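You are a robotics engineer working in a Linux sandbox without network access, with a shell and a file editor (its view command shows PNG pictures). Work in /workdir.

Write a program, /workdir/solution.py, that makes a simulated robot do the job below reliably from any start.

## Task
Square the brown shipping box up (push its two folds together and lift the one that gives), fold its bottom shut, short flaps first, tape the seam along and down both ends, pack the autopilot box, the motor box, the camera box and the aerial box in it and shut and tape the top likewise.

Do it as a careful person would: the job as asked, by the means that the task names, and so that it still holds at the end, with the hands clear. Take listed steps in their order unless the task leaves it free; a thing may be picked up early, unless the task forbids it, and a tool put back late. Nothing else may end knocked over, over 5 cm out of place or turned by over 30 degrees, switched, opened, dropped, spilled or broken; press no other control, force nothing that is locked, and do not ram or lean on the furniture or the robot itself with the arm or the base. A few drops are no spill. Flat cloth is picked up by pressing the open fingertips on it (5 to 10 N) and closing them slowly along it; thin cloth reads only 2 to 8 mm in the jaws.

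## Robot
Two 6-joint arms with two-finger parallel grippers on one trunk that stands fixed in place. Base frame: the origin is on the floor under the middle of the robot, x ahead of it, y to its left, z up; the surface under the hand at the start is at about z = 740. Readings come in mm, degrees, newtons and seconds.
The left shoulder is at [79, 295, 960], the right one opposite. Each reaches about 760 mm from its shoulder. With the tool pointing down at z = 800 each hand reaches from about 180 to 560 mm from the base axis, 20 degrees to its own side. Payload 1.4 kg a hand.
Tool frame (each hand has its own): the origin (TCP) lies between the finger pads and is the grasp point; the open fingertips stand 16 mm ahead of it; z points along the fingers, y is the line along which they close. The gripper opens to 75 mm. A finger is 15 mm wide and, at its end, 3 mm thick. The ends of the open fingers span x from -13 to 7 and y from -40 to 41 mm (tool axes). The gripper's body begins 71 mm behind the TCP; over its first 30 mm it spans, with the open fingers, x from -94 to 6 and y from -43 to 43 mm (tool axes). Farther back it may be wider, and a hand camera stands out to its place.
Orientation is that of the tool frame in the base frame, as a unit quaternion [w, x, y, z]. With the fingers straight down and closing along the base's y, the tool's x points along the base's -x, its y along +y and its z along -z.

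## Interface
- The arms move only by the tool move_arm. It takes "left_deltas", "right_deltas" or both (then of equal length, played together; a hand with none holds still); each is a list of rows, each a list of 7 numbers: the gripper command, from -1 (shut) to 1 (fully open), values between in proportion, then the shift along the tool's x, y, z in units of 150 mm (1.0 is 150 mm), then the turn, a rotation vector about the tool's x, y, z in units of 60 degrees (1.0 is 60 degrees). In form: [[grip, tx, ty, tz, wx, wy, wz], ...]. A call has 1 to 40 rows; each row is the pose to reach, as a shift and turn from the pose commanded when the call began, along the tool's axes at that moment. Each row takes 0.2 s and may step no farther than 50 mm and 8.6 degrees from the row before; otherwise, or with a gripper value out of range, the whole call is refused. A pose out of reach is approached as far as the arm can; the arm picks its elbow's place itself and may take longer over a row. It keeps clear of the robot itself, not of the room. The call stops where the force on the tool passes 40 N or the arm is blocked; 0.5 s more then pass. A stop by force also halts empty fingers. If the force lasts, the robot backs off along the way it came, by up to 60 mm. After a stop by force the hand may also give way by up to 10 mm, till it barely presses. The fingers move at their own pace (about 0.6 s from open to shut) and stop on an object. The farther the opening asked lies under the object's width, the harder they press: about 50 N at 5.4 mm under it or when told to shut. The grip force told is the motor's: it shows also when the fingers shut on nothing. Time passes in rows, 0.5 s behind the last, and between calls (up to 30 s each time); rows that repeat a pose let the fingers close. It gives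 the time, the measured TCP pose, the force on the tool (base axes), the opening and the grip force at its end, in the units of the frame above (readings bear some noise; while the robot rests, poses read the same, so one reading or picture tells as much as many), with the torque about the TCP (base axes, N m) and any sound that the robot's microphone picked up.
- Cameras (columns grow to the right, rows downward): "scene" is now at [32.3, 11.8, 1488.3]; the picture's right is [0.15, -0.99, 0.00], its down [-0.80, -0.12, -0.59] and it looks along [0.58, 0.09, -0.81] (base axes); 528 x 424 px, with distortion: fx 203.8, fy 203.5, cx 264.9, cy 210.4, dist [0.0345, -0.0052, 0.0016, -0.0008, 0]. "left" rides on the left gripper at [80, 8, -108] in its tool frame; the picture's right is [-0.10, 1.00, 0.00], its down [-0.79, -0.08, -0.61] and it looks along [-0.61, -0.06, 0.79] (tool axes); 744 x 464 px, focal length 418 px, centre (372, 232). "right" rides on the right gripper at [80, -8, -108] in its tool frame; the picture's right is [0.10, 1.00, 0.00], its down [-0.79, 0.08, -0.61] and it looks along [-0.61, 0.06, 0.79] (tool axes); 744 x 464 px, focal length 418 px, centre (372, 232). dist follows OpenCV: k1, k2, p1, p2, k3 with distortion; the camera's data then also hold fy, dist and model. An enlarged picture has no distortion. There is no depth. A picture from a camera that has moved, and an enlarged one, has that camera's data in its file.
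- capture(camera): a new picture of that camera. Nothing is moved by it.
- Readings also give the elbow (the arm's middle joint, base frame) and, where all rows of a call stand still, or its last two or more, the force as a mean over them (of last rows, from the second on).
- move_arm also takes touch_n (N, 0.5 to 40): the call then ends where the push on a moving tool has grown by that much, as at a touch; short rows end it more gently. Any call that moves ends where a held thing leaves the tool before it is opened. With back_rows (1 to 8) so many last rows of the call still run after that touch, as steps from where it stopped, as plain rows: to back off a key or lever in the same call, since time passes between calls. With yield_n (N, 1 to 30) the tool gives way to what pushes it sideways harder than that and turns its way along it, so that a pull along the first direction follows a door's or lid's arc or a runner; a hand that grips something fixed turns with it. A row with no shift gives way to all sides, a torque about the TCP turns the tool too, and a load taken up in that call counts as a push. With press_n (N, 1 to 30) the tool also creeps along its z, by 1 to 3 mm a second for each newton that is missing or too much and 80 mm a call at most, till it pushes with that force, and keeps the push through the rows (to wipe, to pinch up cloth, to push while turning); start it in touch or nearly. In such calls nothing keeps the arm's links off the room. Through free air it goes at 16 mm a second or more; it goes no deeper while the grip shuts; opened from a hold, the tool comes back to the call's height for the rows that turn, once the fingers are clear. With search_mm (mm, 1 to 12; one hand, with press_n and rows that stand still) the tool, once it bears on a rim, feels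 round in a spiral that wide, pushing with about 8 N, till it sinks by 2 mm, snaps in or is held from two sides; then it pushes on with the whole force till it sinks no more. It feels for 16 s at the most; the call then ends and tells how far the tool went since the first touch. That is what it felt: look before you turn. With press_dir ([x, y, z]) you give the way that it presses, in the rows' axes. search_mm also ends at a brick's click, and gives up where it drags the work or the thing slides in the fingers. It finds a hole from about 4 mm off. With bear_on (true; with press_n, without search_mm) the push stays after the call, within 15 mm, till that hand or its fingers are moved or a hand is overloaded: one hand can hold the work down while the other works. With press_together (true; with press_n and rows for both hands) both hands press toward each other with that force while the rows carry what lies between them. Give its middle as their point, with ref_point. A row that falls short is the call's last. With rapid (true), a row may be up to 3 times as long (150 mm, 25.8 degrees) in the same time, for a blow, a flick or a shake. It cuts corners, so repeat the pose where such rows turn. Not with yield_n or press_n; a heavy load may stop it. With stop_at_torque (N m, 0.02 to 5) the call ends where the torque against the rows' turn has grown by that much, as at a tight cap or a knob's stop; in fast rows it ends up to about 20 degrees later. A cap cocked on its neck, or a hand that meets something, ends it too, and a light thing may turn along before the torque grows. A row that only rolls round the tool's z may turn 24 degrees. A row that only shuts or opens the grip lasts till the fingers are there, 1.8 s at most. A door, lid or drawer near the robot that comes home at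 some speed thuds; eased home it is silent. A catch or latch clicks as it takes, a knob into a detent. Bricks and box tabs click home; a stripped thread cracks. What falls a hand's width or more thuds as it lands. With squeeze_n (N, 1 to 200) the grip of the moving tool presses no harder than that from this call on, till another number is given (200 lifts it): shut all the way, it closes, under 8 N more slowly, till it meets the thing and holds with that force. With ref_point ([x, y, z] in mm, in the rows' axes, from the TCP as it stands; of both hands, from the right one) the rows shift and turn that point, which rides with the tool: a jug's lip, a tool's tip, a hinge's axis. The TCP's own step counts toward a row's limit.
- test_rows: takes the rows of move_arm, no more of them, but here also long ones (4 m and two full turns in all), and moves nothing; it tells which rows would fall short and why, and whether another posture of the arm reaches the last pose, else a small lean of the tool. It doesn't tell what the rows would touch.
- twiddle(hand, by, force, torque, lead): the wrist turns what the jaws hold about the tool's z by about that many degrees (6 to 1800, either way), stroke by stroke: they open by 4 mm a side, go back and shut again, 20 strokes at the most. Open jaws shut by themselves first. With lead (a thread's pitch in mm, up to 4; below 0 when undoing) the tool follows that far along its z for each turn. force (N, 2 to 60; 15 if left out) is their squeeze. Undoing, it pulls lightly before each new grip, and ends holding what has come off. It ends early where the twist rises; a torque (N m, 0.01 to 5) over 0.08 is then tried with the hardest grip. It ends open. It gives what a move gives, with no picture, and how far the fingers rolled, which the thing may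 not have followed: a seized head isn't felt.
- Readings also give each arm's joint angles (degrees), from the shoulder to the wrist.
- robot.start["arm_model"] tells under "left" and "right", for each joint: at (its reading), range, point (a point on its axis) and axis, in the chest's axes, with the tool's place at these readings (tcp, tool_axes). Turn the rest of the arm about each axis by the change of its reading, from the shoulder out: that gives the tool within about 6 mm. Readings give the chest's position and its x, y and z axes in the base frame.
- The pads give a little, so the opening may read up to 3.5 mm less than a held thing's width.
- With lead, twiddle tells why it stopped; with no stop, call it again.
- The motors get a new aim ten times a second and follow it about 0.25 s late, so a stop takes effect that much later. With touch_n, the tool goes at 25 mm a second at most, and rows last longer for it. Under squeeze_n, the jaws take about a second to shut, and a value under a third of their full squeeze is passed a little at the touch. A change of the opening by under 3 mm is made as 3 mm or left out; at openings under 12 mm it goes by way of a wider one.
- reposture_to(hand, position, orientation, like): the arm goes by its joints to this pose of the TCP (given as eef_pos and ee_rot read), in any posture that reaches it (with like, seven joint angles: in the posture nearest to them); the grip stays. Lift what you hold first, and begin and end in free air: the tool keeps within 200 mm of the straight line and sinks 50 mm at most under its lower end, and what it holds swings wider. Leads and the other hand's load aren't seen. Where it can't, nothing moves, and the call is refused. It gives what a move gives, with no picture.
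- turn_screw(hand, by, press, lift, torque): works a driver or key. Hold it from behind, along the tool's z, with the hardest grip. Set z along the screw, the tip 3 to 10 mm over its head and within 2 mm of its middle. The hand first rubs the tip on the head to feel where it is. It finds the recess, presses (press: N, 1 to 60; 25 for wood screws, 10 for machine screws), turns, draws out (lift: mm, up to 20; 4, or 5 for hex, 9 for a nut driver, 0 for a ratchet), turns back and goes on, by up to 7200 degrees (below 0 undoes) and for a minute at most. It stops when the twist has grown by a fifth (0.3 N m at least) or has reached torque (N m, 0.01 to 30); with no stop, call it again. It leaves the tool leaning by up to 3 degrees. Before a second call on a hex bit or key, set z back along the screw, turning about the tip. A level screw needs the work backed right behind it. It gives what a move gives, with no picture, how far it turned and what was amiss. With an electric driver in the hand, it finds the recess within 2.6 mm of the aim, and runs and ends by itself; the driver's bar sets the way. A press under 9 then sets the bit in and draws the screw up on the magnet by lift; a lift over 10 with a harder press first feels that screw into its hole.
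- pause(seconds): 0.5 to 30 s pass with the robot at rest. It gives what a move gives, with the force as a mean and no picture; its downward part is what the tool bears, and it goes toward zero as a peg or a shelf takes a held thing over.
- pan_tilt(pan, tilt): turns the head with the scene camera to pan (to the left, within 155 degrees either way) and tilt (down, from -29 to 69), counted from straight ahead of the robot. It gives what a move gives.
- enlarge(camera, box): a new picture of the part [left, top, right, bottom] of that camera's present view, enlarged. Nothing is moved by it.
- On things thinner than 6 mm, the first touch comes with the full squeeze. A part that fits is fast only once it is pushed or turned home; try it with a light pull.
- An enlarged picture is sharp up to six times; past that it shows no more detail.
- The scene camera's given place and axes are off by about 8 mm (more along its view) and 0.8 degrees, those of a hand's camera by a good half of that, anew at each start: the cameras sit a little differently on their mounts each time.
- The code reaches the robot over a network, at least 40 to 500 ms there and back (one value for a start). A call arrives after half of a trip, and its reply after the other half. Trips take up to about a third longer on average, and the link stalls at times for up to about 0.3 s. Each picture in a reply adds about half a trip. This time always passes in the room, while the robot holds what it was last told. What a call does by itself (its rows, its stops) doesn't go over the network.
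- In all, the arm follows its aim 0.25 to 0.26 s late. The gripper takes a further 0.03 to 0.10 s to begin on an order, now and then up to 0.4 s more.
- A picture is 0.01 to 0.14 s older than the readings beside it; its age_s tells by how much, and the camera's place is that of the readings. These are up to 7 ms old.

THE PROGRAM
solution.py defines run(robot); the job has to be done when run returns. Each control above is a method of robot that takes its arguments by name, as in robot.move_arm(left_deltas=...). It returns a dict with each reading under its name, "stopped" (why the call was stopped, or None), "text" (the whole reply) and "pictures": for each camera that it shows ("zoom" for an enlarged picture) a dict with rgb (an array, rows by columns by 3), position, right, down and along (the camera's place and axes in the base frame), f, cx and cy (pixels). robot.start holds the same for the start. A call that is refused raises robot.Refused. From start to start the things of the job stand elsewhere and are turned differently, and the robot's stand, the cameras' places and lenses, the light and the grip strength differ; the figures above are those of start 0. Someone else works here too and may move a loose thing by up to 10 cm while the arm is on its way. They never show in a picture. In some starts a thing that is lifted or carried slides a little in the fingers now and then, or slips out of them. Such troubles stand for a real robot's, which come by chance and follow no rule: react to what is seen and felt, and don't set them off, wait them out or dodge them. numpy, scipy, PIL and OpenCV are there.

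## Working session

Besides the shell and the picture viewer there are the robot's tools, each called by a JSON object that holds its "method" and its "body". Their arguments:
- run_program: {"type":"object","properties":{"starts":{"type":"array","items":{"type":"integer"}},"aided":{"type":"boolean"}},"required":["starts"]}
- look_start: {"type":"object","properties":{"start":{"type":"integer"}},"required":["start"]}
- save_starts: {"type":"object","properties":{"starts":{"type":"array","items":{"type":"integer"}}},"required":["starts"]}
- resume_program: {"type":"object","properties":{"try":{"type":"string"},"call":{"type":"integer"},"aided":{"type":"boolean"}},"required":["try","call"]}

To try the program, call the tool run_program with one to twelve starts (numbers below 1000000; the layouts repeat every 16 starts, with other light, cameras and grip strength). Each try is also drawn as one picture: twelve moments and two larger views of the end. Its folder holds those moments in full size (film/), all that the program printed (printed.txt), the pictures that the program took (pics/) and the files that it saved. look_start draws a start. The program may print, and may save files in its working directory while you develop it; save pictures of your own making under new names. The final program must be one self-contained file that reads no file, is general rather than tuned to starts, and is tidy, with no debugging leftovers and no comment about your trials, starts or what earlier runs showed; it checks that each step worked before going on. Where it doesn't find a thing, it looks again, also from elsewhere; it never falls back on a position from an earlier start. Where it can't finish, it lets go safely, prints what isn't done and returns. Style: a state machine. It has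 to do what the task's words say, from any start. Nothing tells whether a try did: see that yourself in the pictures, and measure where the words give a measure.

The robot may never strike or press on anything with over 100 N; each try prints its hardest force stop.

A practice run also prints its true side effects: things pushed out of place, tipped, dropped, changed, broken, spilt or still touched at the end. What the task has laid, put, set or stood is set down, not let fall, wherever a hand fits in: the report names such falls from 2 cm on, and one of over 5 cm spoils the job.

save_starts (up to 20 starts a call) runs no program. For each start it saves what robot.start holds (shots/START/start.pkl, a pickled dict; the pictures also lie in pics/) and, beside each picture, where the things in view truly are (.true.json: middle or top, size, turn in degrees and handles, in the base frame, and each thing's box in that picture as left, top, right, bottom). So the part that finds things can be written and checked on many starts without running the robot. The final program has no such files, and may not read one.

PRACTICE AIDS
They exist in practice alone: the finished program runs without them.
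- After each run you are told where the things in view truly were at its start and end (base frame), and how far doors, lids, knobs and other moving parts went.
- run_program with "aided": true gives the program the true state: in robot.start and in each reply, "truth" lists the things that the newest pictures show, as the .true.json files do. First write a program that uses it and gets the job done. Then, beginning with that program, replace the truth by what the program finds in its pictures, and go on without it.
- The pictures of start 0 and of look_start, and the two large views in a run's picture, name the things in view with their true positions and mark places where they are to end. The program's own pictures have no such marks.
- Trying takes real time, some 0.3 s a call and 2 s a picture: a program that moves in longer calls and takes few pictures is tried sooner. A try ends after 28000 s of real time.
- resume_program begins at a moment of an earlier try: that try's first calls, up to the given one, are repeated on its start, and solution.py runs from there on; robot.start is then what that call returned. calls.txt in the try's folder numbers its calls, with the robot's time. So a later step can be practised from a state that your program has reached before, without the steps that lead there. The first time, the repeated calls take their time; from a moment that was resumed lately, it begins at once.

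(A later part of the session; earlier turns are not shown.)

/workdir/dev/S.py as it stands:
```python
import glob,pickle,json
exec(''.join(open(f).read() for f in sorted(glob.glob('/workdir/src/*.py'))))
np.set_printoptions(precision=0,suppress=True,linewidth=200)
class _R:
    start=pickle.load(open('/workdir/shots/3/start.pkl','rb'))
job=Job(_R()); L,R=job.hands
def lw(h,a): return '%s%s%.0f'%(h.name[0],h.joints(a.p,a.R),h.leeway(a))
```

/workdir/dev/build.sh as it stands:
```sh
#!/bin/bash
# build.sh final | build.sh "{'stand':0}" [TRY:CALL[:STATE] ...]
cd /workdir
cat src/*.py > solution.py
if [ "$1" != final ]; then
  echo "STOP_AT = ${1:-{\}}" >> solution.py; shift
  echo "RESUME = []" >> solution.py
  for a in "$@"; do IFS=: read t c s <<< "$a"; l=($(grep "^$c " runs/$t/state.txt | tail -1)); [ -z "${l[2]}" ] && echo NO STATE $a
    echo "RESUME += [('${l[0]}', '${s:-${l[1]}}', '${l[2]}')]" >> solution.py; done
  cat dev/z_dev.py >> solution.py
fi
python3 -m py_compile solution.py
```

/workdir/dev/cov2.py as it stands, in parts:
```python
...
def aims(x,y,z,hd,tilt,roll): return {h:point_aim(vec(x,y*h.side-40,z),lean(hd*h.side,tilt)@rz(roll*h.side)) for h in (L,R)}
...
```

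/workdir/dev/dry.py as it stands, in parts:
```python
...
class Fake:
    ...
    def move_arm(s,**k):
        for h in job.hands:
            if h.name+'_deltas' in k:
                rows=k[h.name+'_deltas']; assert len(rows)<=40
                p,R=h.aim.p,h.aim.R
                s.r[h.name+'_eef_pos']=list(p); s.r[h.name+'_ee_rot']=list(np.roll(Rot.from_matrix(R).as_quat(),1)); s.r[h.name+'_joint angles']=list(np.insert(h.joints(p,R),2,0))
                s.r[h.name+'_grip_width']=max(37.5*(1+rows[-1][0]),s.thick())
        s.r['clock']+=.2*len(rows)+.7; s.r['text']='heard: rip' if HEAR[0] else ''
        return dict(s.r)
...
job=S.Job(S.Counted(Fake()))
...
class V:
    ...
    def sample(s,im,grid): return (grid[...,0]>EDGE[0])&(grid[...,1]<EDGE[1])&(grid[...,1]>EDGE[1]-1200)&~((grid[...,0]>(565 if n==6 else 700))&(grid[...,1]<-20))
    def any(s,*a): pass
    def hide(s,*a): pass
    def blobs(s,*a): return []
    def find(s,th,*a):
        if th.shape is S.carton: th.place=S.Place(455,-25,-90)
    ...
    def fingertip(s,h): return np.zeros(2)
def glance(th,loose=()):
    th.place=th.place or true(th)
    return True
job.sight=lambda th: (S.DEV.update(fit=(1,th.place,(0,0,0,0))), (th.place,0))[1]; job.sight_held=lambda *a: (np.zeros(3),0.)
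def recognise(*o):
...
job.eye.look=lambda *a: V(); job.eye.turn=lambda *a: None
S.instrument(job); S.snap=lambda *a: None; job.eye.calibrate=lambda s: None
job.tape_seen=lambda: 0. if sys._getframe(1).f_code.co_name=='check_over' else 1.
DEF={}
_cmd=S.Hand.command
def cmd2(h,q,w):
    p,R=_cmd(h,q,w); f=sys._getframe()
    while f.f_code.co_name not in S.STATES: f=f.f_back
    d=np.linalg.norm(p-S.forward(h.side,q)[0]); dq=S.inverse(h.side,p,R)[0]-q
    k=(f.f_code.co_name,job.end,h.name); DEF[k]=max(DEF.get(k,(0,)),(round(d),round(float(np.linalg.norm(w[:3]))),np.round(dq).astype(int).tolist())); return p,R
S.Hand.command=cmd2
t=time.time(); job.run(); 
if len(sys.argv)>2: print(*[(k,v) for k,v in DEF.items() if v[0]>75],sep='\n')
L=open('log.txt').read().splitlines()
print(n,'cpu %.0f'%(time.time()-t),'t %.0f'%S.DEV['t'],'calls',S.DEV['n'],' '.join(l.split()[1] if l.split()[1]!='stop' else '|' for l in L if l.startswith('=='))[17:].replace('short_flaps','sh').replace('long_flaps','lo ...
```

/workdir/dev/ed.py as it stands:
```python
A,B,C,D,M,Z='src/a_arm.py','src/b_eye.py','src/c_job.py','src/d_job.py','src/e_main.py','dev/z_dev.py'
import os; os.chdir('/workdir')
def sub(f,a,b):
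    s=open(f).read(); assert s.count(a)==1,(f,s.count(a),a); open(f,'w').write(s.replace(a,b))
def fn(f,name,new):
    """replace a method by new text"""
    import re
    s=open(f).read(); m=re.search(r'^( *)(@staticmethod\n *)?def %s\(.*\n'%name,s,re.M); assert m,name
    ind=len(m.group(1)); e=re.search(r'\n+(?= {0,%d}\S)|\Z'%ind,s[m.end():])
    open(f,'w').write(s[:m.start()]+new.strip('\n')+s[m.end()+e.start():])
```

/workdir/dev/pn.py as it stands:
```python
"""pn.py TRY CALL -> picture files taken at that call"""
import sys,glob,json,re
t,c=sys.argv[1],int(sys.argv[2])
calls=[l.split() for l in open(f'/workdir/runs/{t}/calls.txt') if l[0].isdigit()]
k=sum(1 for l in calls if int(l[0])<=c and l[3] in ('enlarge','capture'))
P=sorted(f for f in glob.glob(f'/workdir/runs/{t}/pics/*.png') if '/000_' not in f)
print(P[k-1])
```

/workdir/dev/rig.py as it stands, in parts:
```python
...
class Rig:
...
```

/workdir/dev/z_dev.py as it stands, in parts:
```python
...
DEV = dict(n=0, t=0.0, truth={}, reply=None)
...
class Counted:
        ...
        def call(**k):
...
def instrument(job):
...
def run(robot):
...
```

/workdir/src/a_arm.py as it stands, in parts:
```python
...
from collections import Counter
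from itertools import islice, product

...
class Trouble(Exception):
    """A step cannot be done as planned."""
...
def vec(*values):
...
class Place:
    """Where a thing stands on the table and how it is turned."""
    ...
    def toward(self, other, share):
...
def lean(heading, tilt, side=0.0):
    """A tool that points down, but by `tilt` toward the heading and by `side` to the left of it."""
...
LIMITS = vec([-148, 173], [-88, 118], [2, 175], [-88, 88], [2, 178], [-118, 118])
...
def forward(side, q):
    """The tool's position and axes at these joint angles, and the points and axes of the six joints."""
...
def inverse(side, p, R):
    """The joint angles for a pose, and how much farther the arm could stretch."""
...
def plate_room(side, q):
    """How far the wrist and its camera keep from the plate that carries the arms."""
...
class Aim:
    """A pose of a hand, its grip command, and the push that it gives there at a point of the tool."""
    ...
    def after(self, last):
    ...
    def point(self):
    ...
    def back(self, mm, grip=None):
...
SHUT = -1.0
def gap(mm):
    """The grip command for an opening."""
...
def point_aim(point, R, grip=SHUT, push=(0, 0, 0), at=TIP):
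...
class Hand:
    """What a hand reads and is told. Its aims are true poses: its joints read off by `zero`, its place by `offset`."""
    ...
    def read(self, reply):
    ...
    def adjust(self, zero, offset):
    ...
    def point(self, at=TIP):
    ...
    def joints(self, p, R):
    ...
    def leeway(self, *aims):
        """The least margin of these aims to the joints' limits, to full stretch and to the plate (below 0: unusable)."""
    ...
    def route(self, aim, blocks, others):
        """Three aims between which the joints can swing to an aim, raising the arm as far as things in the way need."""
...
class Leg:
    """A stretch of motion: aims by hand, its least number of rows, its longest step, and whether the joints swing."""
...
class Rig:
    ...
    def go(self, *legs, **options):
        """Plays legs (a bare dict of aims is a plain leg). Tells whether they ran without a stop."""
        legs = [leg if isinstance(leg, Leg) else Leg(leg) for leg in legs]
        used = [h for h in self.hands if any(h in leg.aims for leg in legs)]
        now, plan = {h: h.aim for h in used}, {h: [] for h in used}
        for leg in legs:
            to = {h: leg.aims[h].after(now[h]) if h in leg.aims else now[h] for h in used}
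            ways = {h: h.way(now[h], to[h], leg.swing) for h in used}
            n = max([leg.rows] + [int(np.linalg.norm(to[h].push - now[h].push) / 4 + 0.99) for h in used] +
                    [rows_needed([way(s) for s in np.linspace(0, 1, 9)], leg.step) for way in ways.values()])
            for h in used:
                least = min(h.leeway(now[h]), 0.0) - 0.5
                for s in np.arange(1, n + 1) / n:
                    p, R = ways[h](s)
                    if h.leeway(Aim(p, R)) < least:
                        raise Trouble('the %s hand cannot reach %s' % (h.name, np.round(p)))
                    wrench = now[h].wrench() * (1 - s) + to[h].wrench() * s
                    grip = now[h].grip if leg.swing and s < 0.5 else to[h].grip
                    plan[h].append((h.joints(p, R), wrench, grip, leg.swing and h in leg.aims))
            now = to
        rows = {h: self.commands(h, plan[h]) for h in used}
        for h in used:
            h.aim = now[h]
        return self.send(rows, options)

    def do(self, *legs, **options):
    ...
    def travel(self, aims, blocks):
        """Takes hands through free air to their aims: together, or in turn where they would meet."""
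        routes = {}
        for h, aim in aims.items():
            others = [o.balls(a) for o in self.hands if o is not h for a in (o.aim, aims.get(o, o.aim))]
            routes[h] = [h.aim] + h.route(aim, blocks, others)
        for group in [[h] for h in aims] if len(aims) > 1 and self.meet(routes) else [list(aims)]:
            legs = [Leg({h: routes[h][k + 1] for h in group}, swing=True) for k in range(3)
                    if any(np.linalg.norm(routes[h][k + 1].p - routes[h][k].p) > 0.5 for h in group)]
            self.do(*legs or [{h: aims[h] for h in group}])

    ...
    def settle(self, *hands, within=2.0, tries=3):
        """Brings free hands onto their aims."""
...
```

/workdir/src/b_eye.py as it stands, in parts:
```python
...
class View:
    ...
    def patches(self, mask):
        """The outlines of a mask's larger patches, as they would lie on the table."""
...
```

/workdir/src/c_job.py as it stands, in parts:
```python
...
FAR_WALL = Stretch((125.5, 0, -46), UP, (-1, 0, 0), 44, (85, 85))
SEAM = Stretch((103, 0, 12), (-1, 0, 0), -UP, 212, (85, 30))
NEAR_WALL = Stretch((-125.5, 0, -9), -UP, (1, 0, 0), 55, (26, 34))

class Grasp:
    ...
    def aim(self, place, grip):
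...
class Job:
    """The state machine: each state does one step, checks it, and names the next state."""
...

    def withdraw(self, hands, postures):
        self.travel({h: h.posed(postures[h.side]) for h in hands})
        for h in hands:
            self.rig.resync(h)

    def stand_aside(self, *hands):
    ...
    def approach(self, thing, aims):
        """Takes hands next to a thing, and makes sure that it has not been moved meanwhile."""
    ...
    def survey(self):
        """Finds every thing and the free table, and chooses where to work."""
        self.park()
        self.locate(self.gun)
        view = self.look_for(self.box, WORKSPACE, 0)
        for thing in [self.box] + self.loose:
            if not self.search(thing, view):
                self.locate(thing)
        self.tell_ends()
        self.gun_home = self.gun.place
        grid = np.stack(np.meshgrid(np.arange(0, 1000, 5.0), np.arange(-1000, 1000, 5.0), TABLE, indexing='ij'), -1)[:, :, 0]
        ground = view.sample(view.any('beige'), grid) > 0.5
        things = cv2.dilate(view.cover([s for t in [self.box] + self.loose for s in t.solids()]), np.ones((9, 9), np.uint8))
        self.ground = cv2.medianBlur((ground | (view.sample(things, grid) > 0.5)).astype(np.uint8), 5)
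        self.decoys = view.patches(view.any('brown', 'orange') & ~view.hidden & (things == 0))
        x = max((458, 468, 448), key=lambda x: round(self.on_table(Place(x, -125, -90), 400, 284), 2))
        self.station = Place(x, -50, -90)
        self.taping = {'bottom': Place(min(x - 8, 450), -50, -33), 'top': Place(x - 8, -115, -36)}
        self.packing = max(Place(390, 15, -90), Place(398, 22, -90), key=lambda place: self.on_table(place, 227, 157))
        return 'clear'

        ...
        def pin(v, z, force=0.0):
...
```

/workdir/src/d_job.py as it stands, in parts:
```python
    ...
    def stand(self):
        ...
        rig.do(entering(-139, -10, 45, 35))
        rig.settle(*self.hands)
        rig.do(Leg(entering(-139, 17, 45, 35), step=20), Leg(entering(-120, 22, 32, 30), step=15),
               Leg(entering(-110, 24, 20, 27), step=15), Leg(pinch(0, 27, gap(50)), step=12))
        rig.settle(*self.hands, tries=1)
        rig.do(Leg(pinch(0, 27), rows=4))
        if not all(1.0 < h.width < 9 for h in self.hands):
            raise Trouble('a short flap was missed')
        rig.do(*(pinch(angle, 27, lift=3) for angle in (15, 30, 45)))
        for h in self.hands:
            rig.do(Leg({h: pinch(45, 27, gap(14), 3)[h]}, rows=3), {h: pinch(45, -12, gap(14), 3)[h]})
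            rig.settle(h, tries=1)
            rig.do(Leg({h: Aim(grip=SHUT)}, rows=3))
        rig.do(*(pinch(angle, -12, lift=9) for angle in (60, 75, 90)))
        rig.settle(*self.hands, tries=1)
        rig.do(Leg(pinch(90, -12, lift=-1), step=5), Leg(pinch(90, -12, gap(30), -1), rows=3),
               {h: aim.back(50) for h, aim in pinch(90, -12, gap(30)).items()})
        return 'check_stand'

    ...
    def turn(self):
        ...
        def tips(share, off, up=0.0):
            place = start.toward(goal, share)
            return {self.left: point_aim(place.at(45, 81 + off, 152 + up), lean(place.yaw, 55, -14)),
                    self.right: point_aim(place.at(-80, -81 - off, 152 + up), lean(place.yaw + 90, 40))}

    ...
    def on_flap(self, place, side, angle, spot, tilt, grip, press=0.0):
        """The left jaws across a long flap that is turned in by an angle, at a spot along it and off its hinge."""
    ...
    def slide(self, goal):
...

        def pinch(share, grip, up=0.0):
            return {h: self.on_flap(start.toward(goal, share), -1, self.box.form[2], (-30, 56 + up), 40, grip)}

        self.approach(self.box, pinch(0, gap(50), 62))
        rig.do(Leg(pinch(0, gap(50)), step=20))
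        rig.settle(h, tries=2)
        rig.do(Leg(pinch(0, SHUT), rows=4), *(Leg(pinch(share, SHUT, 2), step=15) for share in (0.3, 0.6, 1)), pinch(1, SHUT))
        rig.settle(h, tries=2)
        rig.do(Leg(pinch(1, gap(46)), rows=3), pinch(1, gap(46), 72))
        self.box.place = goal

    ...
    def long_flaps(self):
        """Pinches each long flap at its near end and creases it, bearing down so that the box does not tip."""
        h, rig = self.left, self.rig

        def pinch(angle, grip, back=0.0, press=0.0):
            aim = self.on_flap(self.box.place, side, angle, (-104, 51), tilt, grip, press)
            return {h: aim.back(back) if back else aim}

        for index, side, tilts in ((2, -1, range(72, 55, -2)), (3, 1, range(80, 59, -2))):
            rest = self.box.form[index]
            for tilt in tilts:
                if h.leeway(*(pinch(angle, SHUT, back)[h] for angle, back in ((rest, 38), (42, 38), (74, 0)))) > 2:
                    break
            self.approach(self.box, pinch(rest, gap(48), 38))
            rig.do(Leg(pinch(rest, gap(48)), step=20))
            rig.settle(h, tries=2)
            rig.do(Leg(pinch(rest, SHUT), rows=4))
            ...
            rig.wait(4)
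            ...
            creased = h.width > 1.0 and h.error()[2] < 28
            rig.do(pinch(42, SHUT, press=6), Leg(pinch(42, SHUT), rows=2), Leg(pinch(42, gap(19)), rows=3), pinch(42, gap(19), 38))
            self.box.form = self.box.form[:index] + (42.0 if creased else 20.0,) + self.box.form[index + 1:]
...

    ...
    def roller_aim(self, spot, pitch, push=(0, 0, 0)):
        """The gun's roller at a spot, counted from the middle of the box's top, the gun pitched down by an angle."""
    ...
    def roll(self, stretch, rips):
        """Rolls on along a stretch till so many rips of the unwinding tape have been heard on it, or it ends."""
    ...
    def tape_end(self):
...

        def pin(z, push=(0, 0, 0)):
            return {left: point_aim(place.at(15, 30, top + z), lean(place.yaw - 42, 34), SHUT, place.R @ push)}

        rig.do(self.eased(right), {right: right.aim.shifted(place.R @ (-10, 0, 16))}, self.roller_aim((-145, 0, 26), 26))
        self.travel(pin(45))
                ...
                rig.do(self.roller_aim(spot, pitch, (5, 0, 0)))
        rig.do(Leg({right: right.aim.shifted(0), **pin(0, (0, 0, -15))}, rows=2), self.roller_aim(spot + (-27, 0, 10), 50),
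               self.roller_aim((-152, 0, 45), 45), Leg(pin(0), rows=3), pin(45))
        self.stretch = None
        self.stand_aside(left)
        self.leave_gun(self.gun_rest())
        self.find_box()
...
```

```bash
cd /workdir; python3 - <<'E'
exec(open('/workdir/dev/ed.py').read())
sub(C,"212, (85, 30))","212, (85, 32))")
sub(C,"55, (26, 34))","55, (32, 36))")
sub(D,"self.roller_aim((-145, 0, 26), 26))","self.roller_aim((-143, 0, 26), 32))")
sub(D,'''self.roller_aim(spot + (-27, 0, 10), 50),
               self.roller_aim((-152, 0, 45), 45), Leg(pin(0), rows=3), pin(45))
        self.stretch = None
        self.stand_aside(left)
''','''self.roller_aim(spot + (-27, 0, 5), 50),
               Leg(pin(0), rows=3), pin(45))
        self.stand_aside(left)
        rig.do(self.roller_aim((-152, 0, 45), 50))
        self.stretch = None
''')
sub(C,"self.taping = {'bottom': Place(min(x - 8, 450), -50, -33), 'top': Place(x - 8, -115, -36)}","self.taping = {'bottom': Place(min(x, 460), -50, -34), 'top': Place(min(x, 460), -115, -36)}")
s=open('/workdir/dev/dry.py').read()
s=s.replace("""                p,R=h.aim.p,h.aim.R
                s.r[h.name+'_eef_pos']=list(p); s.r[h.name+'_ee_rot']=list(np.roll(Rot.from_matrix(R).as_quat(),1)); s.r[h.name+'_joint angles']=list(np.insert(h.joints(p,R),2,0))
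""","""                q=h.joints(h.aim.p,h.aim.R); p,R=S.forward(h.side,q)[:2]
                s.r[h.name+'_eef_pos']=list(p); s.r[h.name+'_ee_rot']=list(np.roll(Rot.from_matrix(R).as_quat(),1)); s.r[h.name+'_joint angles']=list(np.insert(q,2,0))
""")
s=s.replace("def glance(th,loose=()):","def glance(th,loose=(),lead=0):")
s=s.replace("(th.place,0))[1]","th.place)[1]")
s=s.replace("    def hide(s,*a): pass","    def hide(s,*a): pass\n    def patches(s,*a): return []\n    hidden=np.zeros((5,5),bool)")
s=s.replace("def any(s,*a): pass","def any(s,*a): return np.zeros((5,5),bool)")
s=s.replace("S.instrument(job); S.snap=lambda *a: None; job.eye.calibrate=lambda s: None","""S.instrument(job); S.snap=lambda *a: None
rng=np.random.default_rng(int(os.environ.get('SEED',0))*100+n)
def cal(s):
    for h in job.hands:
        z=rng.normal(size=6)*(.6,.6,.6,3,2.3,1.8)*float(os.environ.get('Z',0)); a=S.vec(400,300*h.side,800)
        h.adjust(z,a-S.forward(h.side,S.inverse(h.side,a,S.DOWN)[0]+z)[0])
job.eye.calibrate=cal""")
a=s.index("DEF={}"); b=s.index("L=open('log.txt')")
s=s[:a]+'''DEF={}
_cmd=S.Hand.command
NM=['J%d-'%i for i in range(1,7)]+['J%d+'%i for i in range(1,7)]+['stretch','plate']
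def cmd2(h,q,w):
    out=_cmd(h,q,w); f=sys._getframe(); names=[]
    while f.f_code.co_name not in S.STATES: names.append(f.f_code.co_name); f=f.f_back
    m=[*q-S.LIMITS[:,0],*S.LIMITS[:,1]-q,S.inverse(h.side,*S.forward(h.side,q)[:2])[1]/5,S.plate_room(h.side,q)]
    if 'withdraw' not in names and 'pick' not in names and 'put' not in names:
        k=(f.f_code.co_name,job.end[0],h.name[0],NM[int(np.argmin(m))]); DEF[k]=min(DEF.get(k,(99,)),(round(min(m)),f.f_lineno))
    return out
S.Hand.command=cmd2
t=time.time(); job.run(); 
if len(sys.argv)>2: print(*[' '.join(k)+' %d:%d'%v for k,v in DEF.items() if v[0]<9],sep='\\n')
'''+s[b:]
open('/workdir/dev/dry.py','w').write(s)
E
dev/build.sh "{}"; python3 dev/dry.py 3 x
```

```text
stand b l J4+ 4:1320
stand b r J4+ 8:1320
stand b r J3+ 5:1307
swivel b l stretch 6:1417
long_flaps b l J4- 5:1469
tape b r stretch 8:1643
tape_end b l stretch 2:1669
turn b l stretch 5:1344
pack t l J6- 7:1723
pack t l stretch 4:1727
swivel t l stretch 6:1417
long_flaps t l J4- 3:1469
tape_end t l stretch 1:1669
3 cpu 7 t 799 calls 356 clear clear clear clear drag drag square cs overbend cs stand check_stand sh ready_gun ready_gun swivel swivel lo hold tape tape_seam tape_end turn turn turn_over check_over pack pack pack pack pack pack sh swivel swivel lo hold tape tape_seam tape_end stow_gun stow_gun finish
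```

```bash
cd /workdir; python3 - <<'E'
exec(open('/workdir/dev/ed.py').read())
sub(C,'''    def withdraw(self, hands, postures):''','''    @staticmethod
    def choose(options, moves):
        """The first option whose moves (aims by hand) are well within reach, else the one that is most nearly so."""
        return max(options, key=lambda option: min(4, *(h.leeway(aim) for aims in moves(option) for h, aim in aims.items())))

    def withdraw(self, hands, postures):''')
sub(D,'''        rig.do(*(pinch(angle, 27, lift=3) for angle in (15, 30, 45)))
        for h in self.hands:
            rig.do(Leg({h: pinch(45, 27, gap(14), 3)[h]}, rows=3), {h: pinch(45, -12, gap(14), 3)[h]})
''','''        half = self.choose((45, 42, 39, 36), lambda angle: [pinch(angle, 27, lift=3)])
        pitch = self.choose((-12, -15, -18, -21), lambda pitch: [pinch(90, pitch, lift=9), pinch(half, pitch, lift=3)])
        rig.do(*(pinch(angle, 27, lift=3) for angle in (15, 30, half)))
        for h in self.hands:
            rig.do(Leg({h: pinch(half, 27, gap(14), 3)[h]}, rows=3), {h: pinch(half, pitch, gap(14), 3)[h]})
''')
s=open(D).read()
s=s.replace("pinch(angle, -12, lift=9)","pinch(angle, pitch, lift=9)").replace("pinch(90, -12,","pinch(90, pitch,")
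open(D,'w').write(s)
sub(D,'''        def pinch(share, grip, up=0.0):
            return {h: self.on_flap(start.toward(goal, share), -1, self.box.form[2], (-30, 56 + up), 40, grip)}

        self.approach(self.box, pinch(0, gap(50), 62))
        rig.do(Leg(pinch(0, gap(50)), step=20))
        rig.settle(h, tries=2)
        rig.do(Leg(pinch(0, SHUT), rows=4), *(Leg(pinch(share, SHUT, 2), step=15) for share in (0.3, 0.6, 1)), pinch(1, SHUT))
        rig.settle(h, tries=2)
        rig.do(Leg(pinch(1, gap(46)), rows=3), pinch(1, gap(46), 72))
''','''        def pinch(tilt, share, grip, up=0.0):
            return {h: self.on_flap(start.toward(goal, share), -1, self.box.form[2], (-30, 56 + up), tilt, grip)}

        tilt = self.choose((40, 46, 52, 58, 34), lambda tilt: [pinch(tilt, s, SHUT, up) for s in (0, 1) for up in (0, 72)])
        pinch = partial(pinch, tilt)
        self.approach(self.box, pinch(0, gap(50), 62))
        rig.do(Leg(pinch(0, gap(50)), step=20))
        rig.settle(h, tries=2)
        rig.do(Leg(pinch(0, SHUT), rows=4), *(Leg(pinch(share, SHUT, 2), step=15) for share in (0.3, 0.6, 1)), pinch(1, SHUT))
        rig.settle(h, tries=2)
        rig.do(Leg(pinch(1, gap(46)), rows=3), pinch(1, gap(46), 72))
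''')
sub(A,"from itertools import","from functools import partial\nfrom itertools import")
sub(D,'''        def pinch(angle, grip, back=0.0, press=0.0):
            aim = self.on_flap(self.box.place, side, angle, (-104, 51), tilt, grip, press)
            return {h: aim.back(back) if back else aim}

        for index, side, tilts in ((2, -1, range(72, 55, -2)), (3, 1, range(80, 59, -2))):
            rest = self.box.form[index]
            for tilt in tilts:
                if h.leeway(*(pinch(angle, SHUT, back)[h] for angle, back in ((rest, 38), (42, 38), (74, 0)))) > 2:
                    break
''','''        def tilted(tilt, angle, grip, back=0.0, press=0.0):
            aim = self.on_flap(self.box.place, side, angle, (-104, 51), tilt, grip, press)
            return {h: aim.back(back) if back else aim}

        for index, side, tilts in ((2, -1, range(72, 53, -2)), (3, 1, range(80, 57, -2))):
            rest = self.box.form[index]
            ends = (rest, SHUT, 46), (42, SHUT, 46), (74, SHUT)
            pinch = partial(tilted, self.choose(tilts, lambda tilt: [tilted(tilt, *end) for end in ends]))
''')
s=open(D).read()
s=s.replace("pinch(rest, gap(48), 38)","pinch(rest, gap(48), 46)").replace("pinch(42, gap(19), 38)","pinch(42, gap(19), 46)")
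open(D,'w').write(s)
sub(D,"lean(place.yaw - 42, 34)","lean(place.yaw - 32, 44)")
sub(D,"lean(place.yaw, 55, -14)","lean(place.yaw, 60, -14)")
E
dev/build.sh "{}"; python3 dev/dry.py 3 x | cut -c1-60; (for n in 0 1 2 4 5 6 7 8; do Z=1.5 python3 dev/dry.py $n; done > /tmp/a.txt 2>&1 &  for n in 9 10 11 12 13 14 15 3; do Z=1.5 python3 dev/dry.py $n; done > /tmp/b.txt 2>&1; wait); cat /tmp/a.txt /tmp/b.txt | sed 's/clear clear/c/g; s/pack pack/p/g; s/square cs overbend cs stand check_stand sh ready_gun ready_gun swivel swivel lo hold tape tape_seam tape_end/../; s/sh swivel swivel lo hold tape tape_seam tape_end stow_gun stow_gun/../' | cut -c1-330
```

```text
stand b l J4+ 4:1328
stand b r J4+ 8:1328
stand b r J3+ 5:1313
swivel b l stretch 6:1427
long_flaps b l J4- 5:1478
tape b r stretch 8:1652
pack t l J6- 7:1732
pack t l stretch 4:1736
swivel t l stretch 6:1427
long_flaps t l J4- 4:1478
3 cpu 7 t 799 calls 357 clear clear clear clear drag drag sq
0 cpu 8 t 793 calls 353 c c drag drag .. turn turn turn_over check_over p p p .. finish
stand: the left hand cannot reach [ 395.   86. 1023.]
pack: the left hand cannot reach [381. -10. 962.]
pack: the left hand cannot reach [381. -10. 962.]
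pack: the left hand cannot reach [381. -10. 962.]
pack: the left hand cannot reach [381. -10. 962.]
pack: the left hand cannot reach [381. -10. 962.]
pack: the left hand cannot reach [381. -10. 962.]
pack: the left hand cannot reach [381. -10. 962.]
pack: the left hand cannot reach [381. -10. 962.]
pack: the left hand cannot reach [381. -10. 962.]
pack: the left hand cannot reach [381. -10. 962.]
pack: the left hand cannot reach [381. -10. 962.]
pack: the left hand cannot reach [381. -10. 962.]
pack: the left hand cannot reach [381. -10. 962.]
pack: the left hand cannot reach [381. -10. 962.]
not done: pack the small boxes, shut its top, tape its top, put the tape gun back
Traceback (most recent call last):
  File "/workdir/dev/dry.py", line 84, in <module>
    t=time.time(); job.run();
                   ~~~~~~~^^
  File "/workdir/solution.py", line 1809, in run
    self.give_up(state)
    ~~~~~~~~~~~~^^^^^^^
  File "/workdir/solution.py", line 1816, in give_up
    self.park()
    ~~~~~~~~~^^
  File "/workdir/solution.py", line 866, in park
    self.withdraw(hands or self.hands, PARKED)
    ~~~~~~~~~~~~~^^^^^^^^^^^^^^^^^^^^^^^^^^^^^
  File "/workdir/solution.py", line 858, in withdraw
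    self.travel({h: h.posed(postures[h.side]) for h in hands})
    ~~~~~~~~~~~^^^^^^^^^^^^^^^^^^^^^^^^^^^^^^^^^^^^^^^^^^^^^^^
  File "/workdir/solution.py", line 850, in travel
    self.rig.travel(aims, self.blocks(*but))
    ~~~~~~~~~~~~~~~^^^^^^^^^^^^^^^^^^^^^^^^^
  File "/workdir/solution.py", line 399, in travel
    self.do(*legs or [{h: aims[h] for h in group}])
    ~~~~~~~^^^^^^^^^^^^^^^^^^^^^^^^^^^^^^^^^^^^^^^^
  File "/workdir/solution.py", line 384, in do
    if not self.go(*legs, **options):
           ~~~~~~~^^^^^^^^^^^^^^^^^^
  File "/workdir/solution.py", line 1916, in go2
    ok = go(*legs, **k)
  File "/workdir/solution.py", line 378, in go
    rows = {h: self.commands(h, plan[h]) for h in used}
               ~~~~~~~~~~~~~^^^^^^^^^^^^
  File "/workdir/solution.py", line 415, in commands
    rows.append(h.command(q, wrench) + (grip,))
                ~~~~~~~~~^^^^^^^^^^^
  File "/workdir/dev/dry.py", line 78, in cmd2
    while f.f_code.co_name not in S.STATES: names.append(f.f_code.co_name); f=f.f_back
          ^^^^^^^^
AttributeError: 'NoneType' object has no attribute 'f_code'
stand: the left hand cannot reach [ 390.   86. 1022.]
pack: the left hand finds no way to [382.  17. 974.]
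pack: the left hand finds no way to [382.  17. 974.]
pack: the left hand finds no way to [382.  17. 974.]
pack: the left hand finds no way to [382.  17. 974.]
pack: the left hand finds no way to [382.  17. 974.]
pack: the left hand finds no way to [382.  17. 974.]
pack: the left hand finds no way to [382.  17. 974.]
pack: the left hand finds no way to [382.  17. 974.]
pack: the left hand finds no way to [382.  17. 974.]
pack: the left hand finds no way to [382.  17. 974.]
pack: the left hand finds no way to [382.  17. 974.]
pack: the left hand finds no way to [382.  17. 974.]
pack: the left hand finds no way to [382.  17. 974.]
pack: the left hand finds no way to [382.  17. 974.]
pack: the left hand finds no way to [382.  17. 974.]
not done: pack the small boxes, shut its top, tape its top, put the tape gun back
Traceback (most recent call last):
  File "/workdir/dev/dry.py", line 84, in <module>
    t=time.time(); job.run();
                   ~~~~~~~^^
  File "/workdir/solution.py", line 1809, in run
    self.give_up(state)
    ~~~~~~~~~~~~^^^^^^^
  File "/workdir/solution.py", line 1816, in give_up
    self.park()
    ~~~~~~~~~^^
  File "/workdir/solution.py", line 866, in park
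    self.withdraw(hands or self.hands, PARKED)
    ~~~~~~~~~~~~~^^^^^^^^^^^^^^^^^^^^^^^^^^^^^
  File "/workdir/solution.py", line 858, in withdraw
    self.travel({h: h.posed(postures[h.side]) for h in hands})
    ~~~~~~~~~~~^^^^^^^^^^^^^^^^^^^^^^^^^^^^^^^^^^^^^^^^^^^^^^^
  File "/workdir/solution.py", line 850, in travel
    self.rig.travel(aims, self.blocks(*but))
    ~~~~~~~~~~~~~~~^^^^^^^^^^^^^^^^^^^^^^^^^
  File "/workdir/solution.py", line 399, in travel
    self.do(*legs or [{h: aims[h] for h in group}])
    ~~~~~~~^^^^^^^^^^^^^^^^^^^^^^^^^^^^^^^^^^^^^^^^
  File "/workdir/solution.py", line 384, in do
    if not self.go(*legs, **options):
           ~~~~~~~^^^^^^^^^^^^^^^^^^
  File "/workdir/solution.py", line 1916, in go2
    ok = go(*legs, **k)
  File "/workdir/solution.py", line 378, in go
    rows = {h: self.commands(h, plan[h]) for h in used}
               ~~~~~~~~~~~~~^^^^^^^^^^^^
  File "/workdir/solution.py", line 415, in commands
    rows.append(h.command(q, wrench) + (grip,))
                ~~~~~~~~~^^^^^^^^^^^
  File "/workdir/dev/dry.py", line 78, in cmd2
    while f.f_code.co_name not in S.STATES: names.append(f.f_code.co_name); f=f.f_back
          ^^^^^^^^
AttributeError: 'NoneType' object has no attribute 'f_code'
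4 cpu 7 t 760 calls 341 c clear drag drag .. turn turn turn_over check_over p p pack .. finish
stand: the right hand cannot reach [ 339. -156.  805.]
5 cpu 8 t 765 calls 342 c clear drag drag square cs overbend cs stand let_go check_stand sh ready_gun ready_gun swivel swivel lo hold tape tape_seam tape_end turn turn turn_over check_over p p p .. finish !! Trouble the right hand cannot reach [339 -156 805] [('stand', 1313), ('do', 384), ('go2', 1916), ('go', 373)]
6 cpu 8 t 811 calls 359 c c clear drag drag .. turn turn turn_over check_over p p pack .. finish
stand: the left hand cannot reach [ 395.   86. 1023.]
pack: the left hand finds no way to [381. -10. 969.]
pack: the left hand finds no way to [381. -10. 969.]
pack: the left hand finds no way to [381. -10. 969.]
pack: the left hand finds no way to [381. -10. 969.]
pack: the left hand finds no way to [381. -10. 969.]
pack: the left hand finds no way to [381. -10. 969.]
pack: the left hand finds no way to [381. -10. 969.]
pack: the left hand finds no way to [381. -10. 969.]
pack: the left hand finds no way to [381. -10. 969.]
pack: the left hand finds no way to [381. -10. 969.]
pack: the left hand finds no way to [381. -10. 969.]
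pack: the left hand finds no way to [381. -10. 969.]
pack: the left hand finds no way to [381. -10. 969.]
pack: the left hand finds no way to [381. -10. 969.]
not done: pack the small boxes, shut its top, tape its top, put the tape gun back
Traceback (most recent call last):
  File "/workdir/dev/dry.py", line 84, in <module>
    t=time.time(); job.run();
                   ~~~~~~~^^
  File "/workdir/solution.py", line 1809, in run
    self.give_up(state)
    ~~~~~~~~~~~~^^^^^^^
  File "/workdir/solution.py", line 1816, in give_up
    self.park()
    ~~~~~~~~~^^
  File "/workdir/solution.py", line 866, in park
    self.withdraw(hands or self.hands, PARKED)
    ~~~~~~~~~~~~~^^^^^^^^^^^^^^^^^^^^^^^^^^^^^
  File "/workdir/solution.py", line 858, in withdraw
    self.travel({h: h.posed(postures[h.side]) for h in hands})
    ~~~~~~~~~~~^^^^^^^^^^^^^^^^^^^^^^^^^^^^^^^^^^^^^^^^^^^^^^^
  File "/workdir/solution.py", line 850, in travel
    self.rig.travel(aims, self.blocks(*but))
    ~~~~~~~~~~~~~~~^^^^^^^^^^^^^^^^^^^^^^^^^
  File "/workdir/solution.py", line 399, in travel
    self.do(*legs or [{h: aims[h] for h in group}])
    ~~~~~~~^^^^^^^^^^^^^^^^^^^^^^^^^^^^^^^^^^^^^^^^
  File "/workdir/solution.py", line 384, in do
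    if not self.go(*legs, **options):
           ~~~~~~~^^^^^^^^^^^^^^^^^^
  File "/workdir/solution.py", line 1916, in go2
    ok = go(*legs, **k)
  File "/workdir/solution.py", line 378, in go
    rows = {h: self.commands(h, plan[h]) for h in used}
               ~~~~~~~~~~~~~^^^^^^^^^^^^
  File "/workdir/solution.py", line 415, in commands
    rows.append(h.command(q, wrench) + (grip,))
                ~~~~~~~~~^^^^^^^^^^^
  File "/workdir/dev/dry.py", line 78, in cmd2
    while f.f_code.co_name not in S.STATES: names.append(f.f_code.co_name); f=f.f_back
          ^^^^^^^^
AttributeError: 'NoneType' object has no attribute 'f_code'
stand: the right hand cannot reach [ 333. -157.  806.]
pack: the left hand finds no way to [382.  17. 974.]
pack: the left hand finds no way to [382.  17. 974.]
pack: the left hand finds no way to [382.  17. 974.]
pack: the left hand finds no way to [382.  17. 974.]
pack: the left hand finds no way to [382.  17. 974.]
pack: the left hand finds no way to [382.  17. 974.]
pack: the left hand finds no way to [382.  17. 974.]
pack: the left hand finds no way to [382.  17. 974.]
pack: the left hand finds no way to [382.  17. 974.]
pack: the left hand finds no way to [382.  17. 974.]
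pack: the left hand finds no way to [382.  17. 974.]
pack: the left hand finds no way to [382.  17. 974.]
pack: the left hand finds no way to [382.  17. 974.]
pack: the left hand finds no way to [382.  17. 974.]
not done: pack the small boxes, shut its top, tape its top, put the tape gun back
Traceback (most recent call last):
  File "/workdir/dev/dry.py", line 84, in <module>
    t=time.time(); job.run();
                   ~~~~~~~^^
  File "/workdir/solution.py", line 1809, in run
    self.give_up(state)
    ~~~~~~~~~~~~^^^^^^^
  File "/workdir/solution.py", line 1816, in give_up
    self.park()
    ~~~~~~~~~^^
  File "/workdir/solution.py", line 866, in park
    self.withdraw(hands or self.hands, PARKED)
    ~~~~~~~~~~~~~^^^^^^^^^^^^^^^^^^^^^^^^^^^^^
  File "/workdir/solution.py", line 858, in withdraw
    self.travel({h: h.posed(postures[h.side]) for h in hands})
    ~~~~~~~~~~~^^^^^^^^^^^^^^^^^^^^^^^^^^^^^^^^^^^^^^^^^^^^^^^
  File "/workdir/solution.py", line 850, in travel
    self.rig.travel(aims, self.blocks(*but))
    ~~~~~~~~~~~~~~~^^^^^^^^^^^^^^^^^^^^^^^^^
  File "/workdir/solution.py", line 399, in travel
    self.do(*legs or [{h: aims[h] for h in group}])
    ~~~~~~~^^^^^^^^^^^^^^^^^^^^^^^^^^^^^^^^^^^^^^^^
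  File "/workdir/solution.py", line 384, in do
    if not self.go(*legs, **options):
           ~~~~~~~^^^^^^^^^^^^^^^^^^
  File "/workdir/solution.py", line 1916, in go2
    ok = go(*legs, **k)
  File "/workdir/solution.py", line 378, in go
    rows = {h: self.commands(h, plan[h]) for h in used}
               ~~~~~~~~~~~~~^^^^^^^^^^^^
  File "/workdir/solution.py", line 415, in commands
    rows.append(h.command(q, wrench) + (grip,))
                ~~~~~~~~~^^^^^^^^^^^
  File "/workdir/dev/dry.py", line 78, in cmd2
    while f.f_code.co_name not in S.STATES: names.append(f.f_code.co_name); f=f.f_back
          ^^^^^^^^
AttributeError: 'NoneType' object has no attribute 'f_code'
9 cpu 8 t 805 calls 355 c c clear drag drag .. turn turn turn_over check_over p p pack .. finish
10 cpu 8 t 785 calls 354 c c drag drag drag .. turn turn turn_over check_over p p pack .. finish
stand: the right hand cannot reach [ 395. -136. 1023.]
11 cpu 7 t 808 calls 359 c c clear drag drag square cs overbend cs stand let_go check_stand sh ready_gun ready_gun swivel swivel lo hold tape tape_seam tape_end turn turn turn_over check_over p p pack .. finish !! Trouble the right hand cannot reach [395 -136 1023] [('stand', 1328), ('do', 384), ('go2', 1916), ('go', 373)]
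stand: the left hand cannot reach [348.  74. 825.]
12 cpu 6 t 725 calls 329 c drag drag square cs overbend cs stand let_go check_stand sh ready_gun ready_gun swivel swivel lo hold tape tape_seam tape_end turn turn turn_over check_over p p pack .. finish !! Trouble the left hand cannot reach [348 74 825] [('stand', 1321), ('do', 384), ('go2', 1916), ('go', 373)]
13 cpu 9 t 791 calls 356 c c drag drag .. turn turn turn_over check_over p p p .. finish
not done: square the box up, shut its bottom, tape its bottom, pack the small boxes, shut its top, tape its top, put the tape gun back
Traceback (most recent call last):
  File "/workdir/dev/dry.py", line 84, in <module>
    t=time.time(); job.run();
                   ~~~~~~~^^
  File "/workdir/solution.py", line 1809, in run
    self.give_up(state)
    ~~~~~~~~~~~~^^^^^^^
  File "/workdir/solution.py", line 1816, in give_up
    self.park()
    ~~~~~~~~~^^
  File "/workdir/solution.py", line 866, in park
    self.withdraw(hands or self.hands, PARKED)
    ~~~~~~~~~~~~~^^^^^^^^^^^^^^^^^^^^^^^^^^^^^
  File "/workdir/solution.py", line 858, in withdraw
    self.travel({h: h.posed(postures[h.side]) for h in hands})
    ~~~~~~~~~~~^^^^^^^^^^^^^^^^^^^^^^^^^^^^^^^^^^^^^^^^^^^^^^^
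  File "/workdir/solution.py", line 850, in travel
    self.rig.travel(aims, self.blocks(*but))
    ~~~~~~~~~~~~~~~^^^^^^^^^^^^^^^^^^^^^^^^^
  File "/workdir/solution.py", line 399, in travel
    self.do(*legs or [{h: aims[h] for h in group}])
    ~~~~~~~^^^^^^^^^^^^^^^^^^^^^^^^^^^^^^^^^^^^^^^^
  File "/workdir/solution.py", line 384, in do
    if not self.go(*legs, **options):
           ~~~~~~~^^^^^^^^^^^^^^^^^^
  File "/workdir/solution.py", line 1916, in go2
    ok = go(*legs, **k)
  File "/workdir/solution.py", line 378, in go
    rows = {h: self.commands(h, plan[h]) for h in used}
               ~~~~~~~~~~~~~^^^^^^^^^^^^
  File "/workdir/solution.py", line 415, in commands
    rows.append(h.command(q, wrench) + (grip,))
                ~~~~~~~~~^^^^^^^^^^^
  File "/workdir/dev/dry.py", line 78, in cmd2
    while f.f_code.co_name not in S.STATES: names.append(f.f_code.co_name); f=f.f_back
          ^^^^^^^^
AttributeError: 'NoneType' object has no attribute 'f_code'
stand: the right hand cannot reach [ 327. -186.  806.]
15 cpu 8 t 783 calls 348 c c drag drag square cs overbend cs stand let_go check_stand sh ready_gun ready_gun swivel swivel lo hold tape tape_seam tape_end turn turn turn_over check_over p p p .. finish !! Trouble the right hand cannot reach [327 -186 806] [('stand', 1311), ('do', 384), ('go2', 1916), ('go', 373)]
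stand: the right hand cannot reach [ 327. -186.  806.]
pack: the left hand finds no way to [382.  17. 974.]
pack: the left hand finds no way to [382.  17. 974.]
pack: the left hand finds no way to [382.  17. 974.]
pack: the left hand finds no way to [382.  17. 974.]
pack: the left hand finds no way to [382.  17. 974.]
pack: the left hand finds no way to [382.  17. 974.]
pack: the left hand finds no way to [382.  17. 974.]
pack: the left hand finds no way to [382.  17. 974.]
pack: the left hand finds no way to [382.  17. 974.]
pack: the left hand finds no way to [382.  17. 974.]
pack: the left hand finds no way to [382.  17. 974.]
pack: the left hand finds no way to [382.  17. 974.]
pack: the left hand finds no way to [382.  17. 974.]
pack: the left hand finds no way to [382.  17. 974.]
not done: pack the small boxes, shut its top, tape its top, put the tape gun back
Traceback (most recent call last):
  File "/workdir/dev/dry.py", line 84, in <module>
    t=time.time(); job.run();
                   ~~~~~~~^^
  File "/workdir/solution.py", line 1809, in run
    self.give_up(state)
    ~~~~~~~~~~~~^^^^^^^
  File "/workdir/solution.py", line 1816, in give_up
    self.park()
    ~~~~~~~~~^^
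  File "/workdir/solution.py", line 866, in park
    self.withdraw(hands or self.hands, PARKED)
    ~~~~~~~~~~~~~^^^^^^^^^^^^^^^^^^^^^^^^^^^^^
  File "/workdir/solution.py", line 858, in withdraw
    self.travel({h: h.posed(postures[h.side]) for h in hands})
    ~~~~~~~~~~~^^^^^^^^^^^^^^^^^^^^^^^^^^^^^^^^^^^^^^^^^^^^^^^
  File "/workdir/solution.py", line 850, in travel
    self.rig.travel(aims, self.blocks(*but))
    ~~~~~~~~~~~~~~~^^^^^^^^^^^^^^^^^^^^^^^^^
  File "/workdir/solution.py", line 399, in travel
    self.do(*legs or [{h: aims[h] for h in group}])
    ~~~~~~~^^^^^^^^^^^^^^^^^^^^^^^^^^^^^^^^^^^^^^^^
  File "/workdir/solution.py", line 384, in do
    if not self.go(*legs, **options):
           ~~~~~~~^^^^^^^^^^^^^^^^^^
  File "/workdir/solution.py", line 1916, in go2
    ok = go(*legs, **k)
  File "/workdir/solution.py", line 378, in go
    rows = {h: self.commands(h, plan[h]) for h in used}
               ~~~~~~~~~~~~~^^^^^^^^^^^^
  File "/workdir/solution.py", line 415, in commands
    rows.append(h.command(q, wrench) + (grip,))
                ~~~~~~~~~^^^^^^^^^^^
  File "/workdir/dev/dry.py", line 78, in cmd2
    while f.f_code.co_name not in S.STATES: names.append(f.f_code.co_name); f=f.f_back
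          ^^^^^^^^
AttributeError: 'NoneType' object has no attribute 'f_code'
```

```bash
cd /workdir; python3 - <<'E'
exec(open('/workdir/dev/ed.py').read())
fn(A,'leeway','''    def margins(self, aim):
        """The margins of an aim to the joints' limits, to full stretch and to the plate. Below 0 it is out of reach."""
        q, stretch = inverse(self.side, aim.p - self.offset, aim.R)
        q = q - self.zero
        return np.r_[q - LIMITS[:, 0], LIMITS[:, 1] - q, stretch / 5, plate_room(self.side, q)]

    def leeway(self, *aims):
        return min(self.margins(aim).min() for aim in aims)

    def reachable(self, aim):
        """The aim, with the tool leaning a little about its point if that brings it within reach."""
        def leant(turn):
            return point_aim(aim.point(), Rot.from_rotvec(np.radians(turn)).as_matrix() @ aim.R, aim.grip, aim.push, aim.at)

        if self.leeway(aim) > 1:
            return aim
        turn = least_squares(lambda t: np.r_[t, 10 * np.minimum(self.margins(leant(t)) - 1.5, 0)], np.zeros(3)).x
        return leant(turn) if np.linalg.norm(turn) < 14 else aim
''')
sub(A,"to = {h: leg.aims[h].after(now[h]) if h in leg.aims","to = {h: h.reachable(leg.aims[h].after(now[h])) if h in leg.aims")
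sub(A,'''                    p, R = ways[h](s)
                    if h.leeway(Aim(p, R)) < least:
                        raise Trouble('the %s hand cannot reach %s' % (h.name, np.round(p)))
''','''                    aim = h.reachable(Aim(*ways[h](s), at=to[h].at))
                    if h.leeway(aim) < least:
                        raise Trouble('the %s hand cannot reach %s' % (h.name, np.round(aim.p)))
''')
sub(A,"plan[h].append((h.joints(p, R), wrench,","plan[h].append((h.joints(aim.p, aim.R), wrench,")
sub(A,"h.route(aim, blocks, others)","h.route(h.reachable(aim), blocks, others)")
s=open('/workdir/dev/dry.py').read()
s=s.replace("while f.f_code.co_name not in S.STATES:","while f.f_code.co_name not in S.STATES+['give_up']:")
s=s.replace("t=time.time(); job.run(); ","import io,contextlib\nt=time.time()\nwith contextlib.redirect_stdout(io.StringIO()): job.run()")
a=s.index("print(n,'cpu")
s=s[:a]+'''st=[l.split()[1] for l in L if l.startswith('==')]; tr=[l for l in L if l.startswith('!!')]
print(n,'cpu%.0f t%.0f'%(time.time()-t,S.DEV['t']),'c%d d%d p%d'%tuple(st.count(k) for k in ('clear','drag','pack')),st[-1],len(tr) or '',*[l[11:150] for l in tr[:1]])
'''
open('/workdir/dev/dry.py','w').write(s)
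E
cat > dev/dryall.sh <<'E'
#!/bin/bash
cd /workdir; (for n in 0 1 2 3 4 5 6 7; do python3 dev/dry.py $n 2>&1 | tail -1; done > /tmp/a.txt &  for n in 8 9 10 11 12 13 14 15; do python3 dev/dry.py $n 2>&1 | tail -1; done > /tmp/b.txt; wait); cat /tmp/a.txt /tmp/b.txt | cut -c1-200
E
chmod +x dev/dryall.sh; dev/build.sh "{}"; Z=1.5 dev/dryall.sh
```

```text
0 cpu9 t793 c4 d2 p6 finish 
1 cpu8 t824 c5 d3 p5 finish 
2 cpu8 t808 c5 d2 p5 finish 
3 cpu8 t796 c4 d2 p6 finish 1 the right hand cannot reach [349 -150 805] [('stand', 1323), ('do', 394), ('go2', 1926), ('go', 383)]
4 cpu8 t760 c3 d2 p5 finish 
5 cpu9 t780 c3 d2 p6 finish 
6 cpu8 t811 c5 d2 p5 finish 
7 cpu8 t783 c4 d2 p5 finish 
8 cpu8 t779 c2 d2 p7 finish 
9 cpu8 t805 c5 d2 p5 finish 
10 cpu8 t785 c4 d3 p5 finish 
11 cpu8 t806 c5 d2 p5 finish 
12 cpu8 t736 c2 d2 p5 finish 
13 cpu9 t791 c4 d2 p6 finish 
14 cpu10 t263 c16 d0 p0 let_go 
15 cpu9 t798 c4 d2 p6 finish 
```

```bash
cd /workdir; grep "see #" /tmp/dry14/log.txt | tail -24 | awk '{printf "%s %s %s %s; ", $3,$6,$7,$8; if (NR%4==0) print ""}'; grep -c fetch /tmp/dry14/log.txt; sed -i 's/np.linalg.norm(turn) < 14 else/np.linalg.norm(turn) < 20 else/' src/a_arm.py; dev/build.sh "{}"; Z=1.5 python3 dev/dry.py 3; python3 -c "
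import numpy as np
for n in (3,14):
  r=np.random.default_rng(n); print([np.round(r.normal(size=6)*(.6,.6,.6,3,2.3,1.8)*1.5,1) for h in (0,1)])"
```

```text
autopilot (500 245 -90); motor (410 260 -90); camera (363 101 -161); aerial (330 260 -90); 
autopilot (500 245 -90); motor (410 260 -90); camera (401 160 -161); aerial (330 260 -90); 
autopilot (500 245 -90); motor (410 260 -90); camera (339 127 -161); aerial (330 260 -90); 
autopilot (500 245 -90); motor (410 260 -90); camera (376 187 -161); aerial (330 260 -90); 
autopilot (500 245 -90); motor (410 260 -90); camera (353 121 -161); aerial (330 260 -90); 
autopilot (500 245 -90); motor (410 260 -90); camera (389 181 -161); aerial (330 260 -90); 
39
3 cpu8 t811 c4 d2 p6 finish 
[array([ 1.8, -2.3,  0.4, -2.6, -1.6, -0.6]), array([-1.8, -0.2, -0.8, 15. ,  0.8, -1. ])]
[array([  0.6,  -0.9,  -1.4, -13.2,  -1.2,   3.4]), array([ 0. ,  0.5,  0.9, -4. ,  9.2, -2.4])]
```

```bash
cd /workdir
dev/build.sh "{'!':5}"
```

```text
(no output)
```

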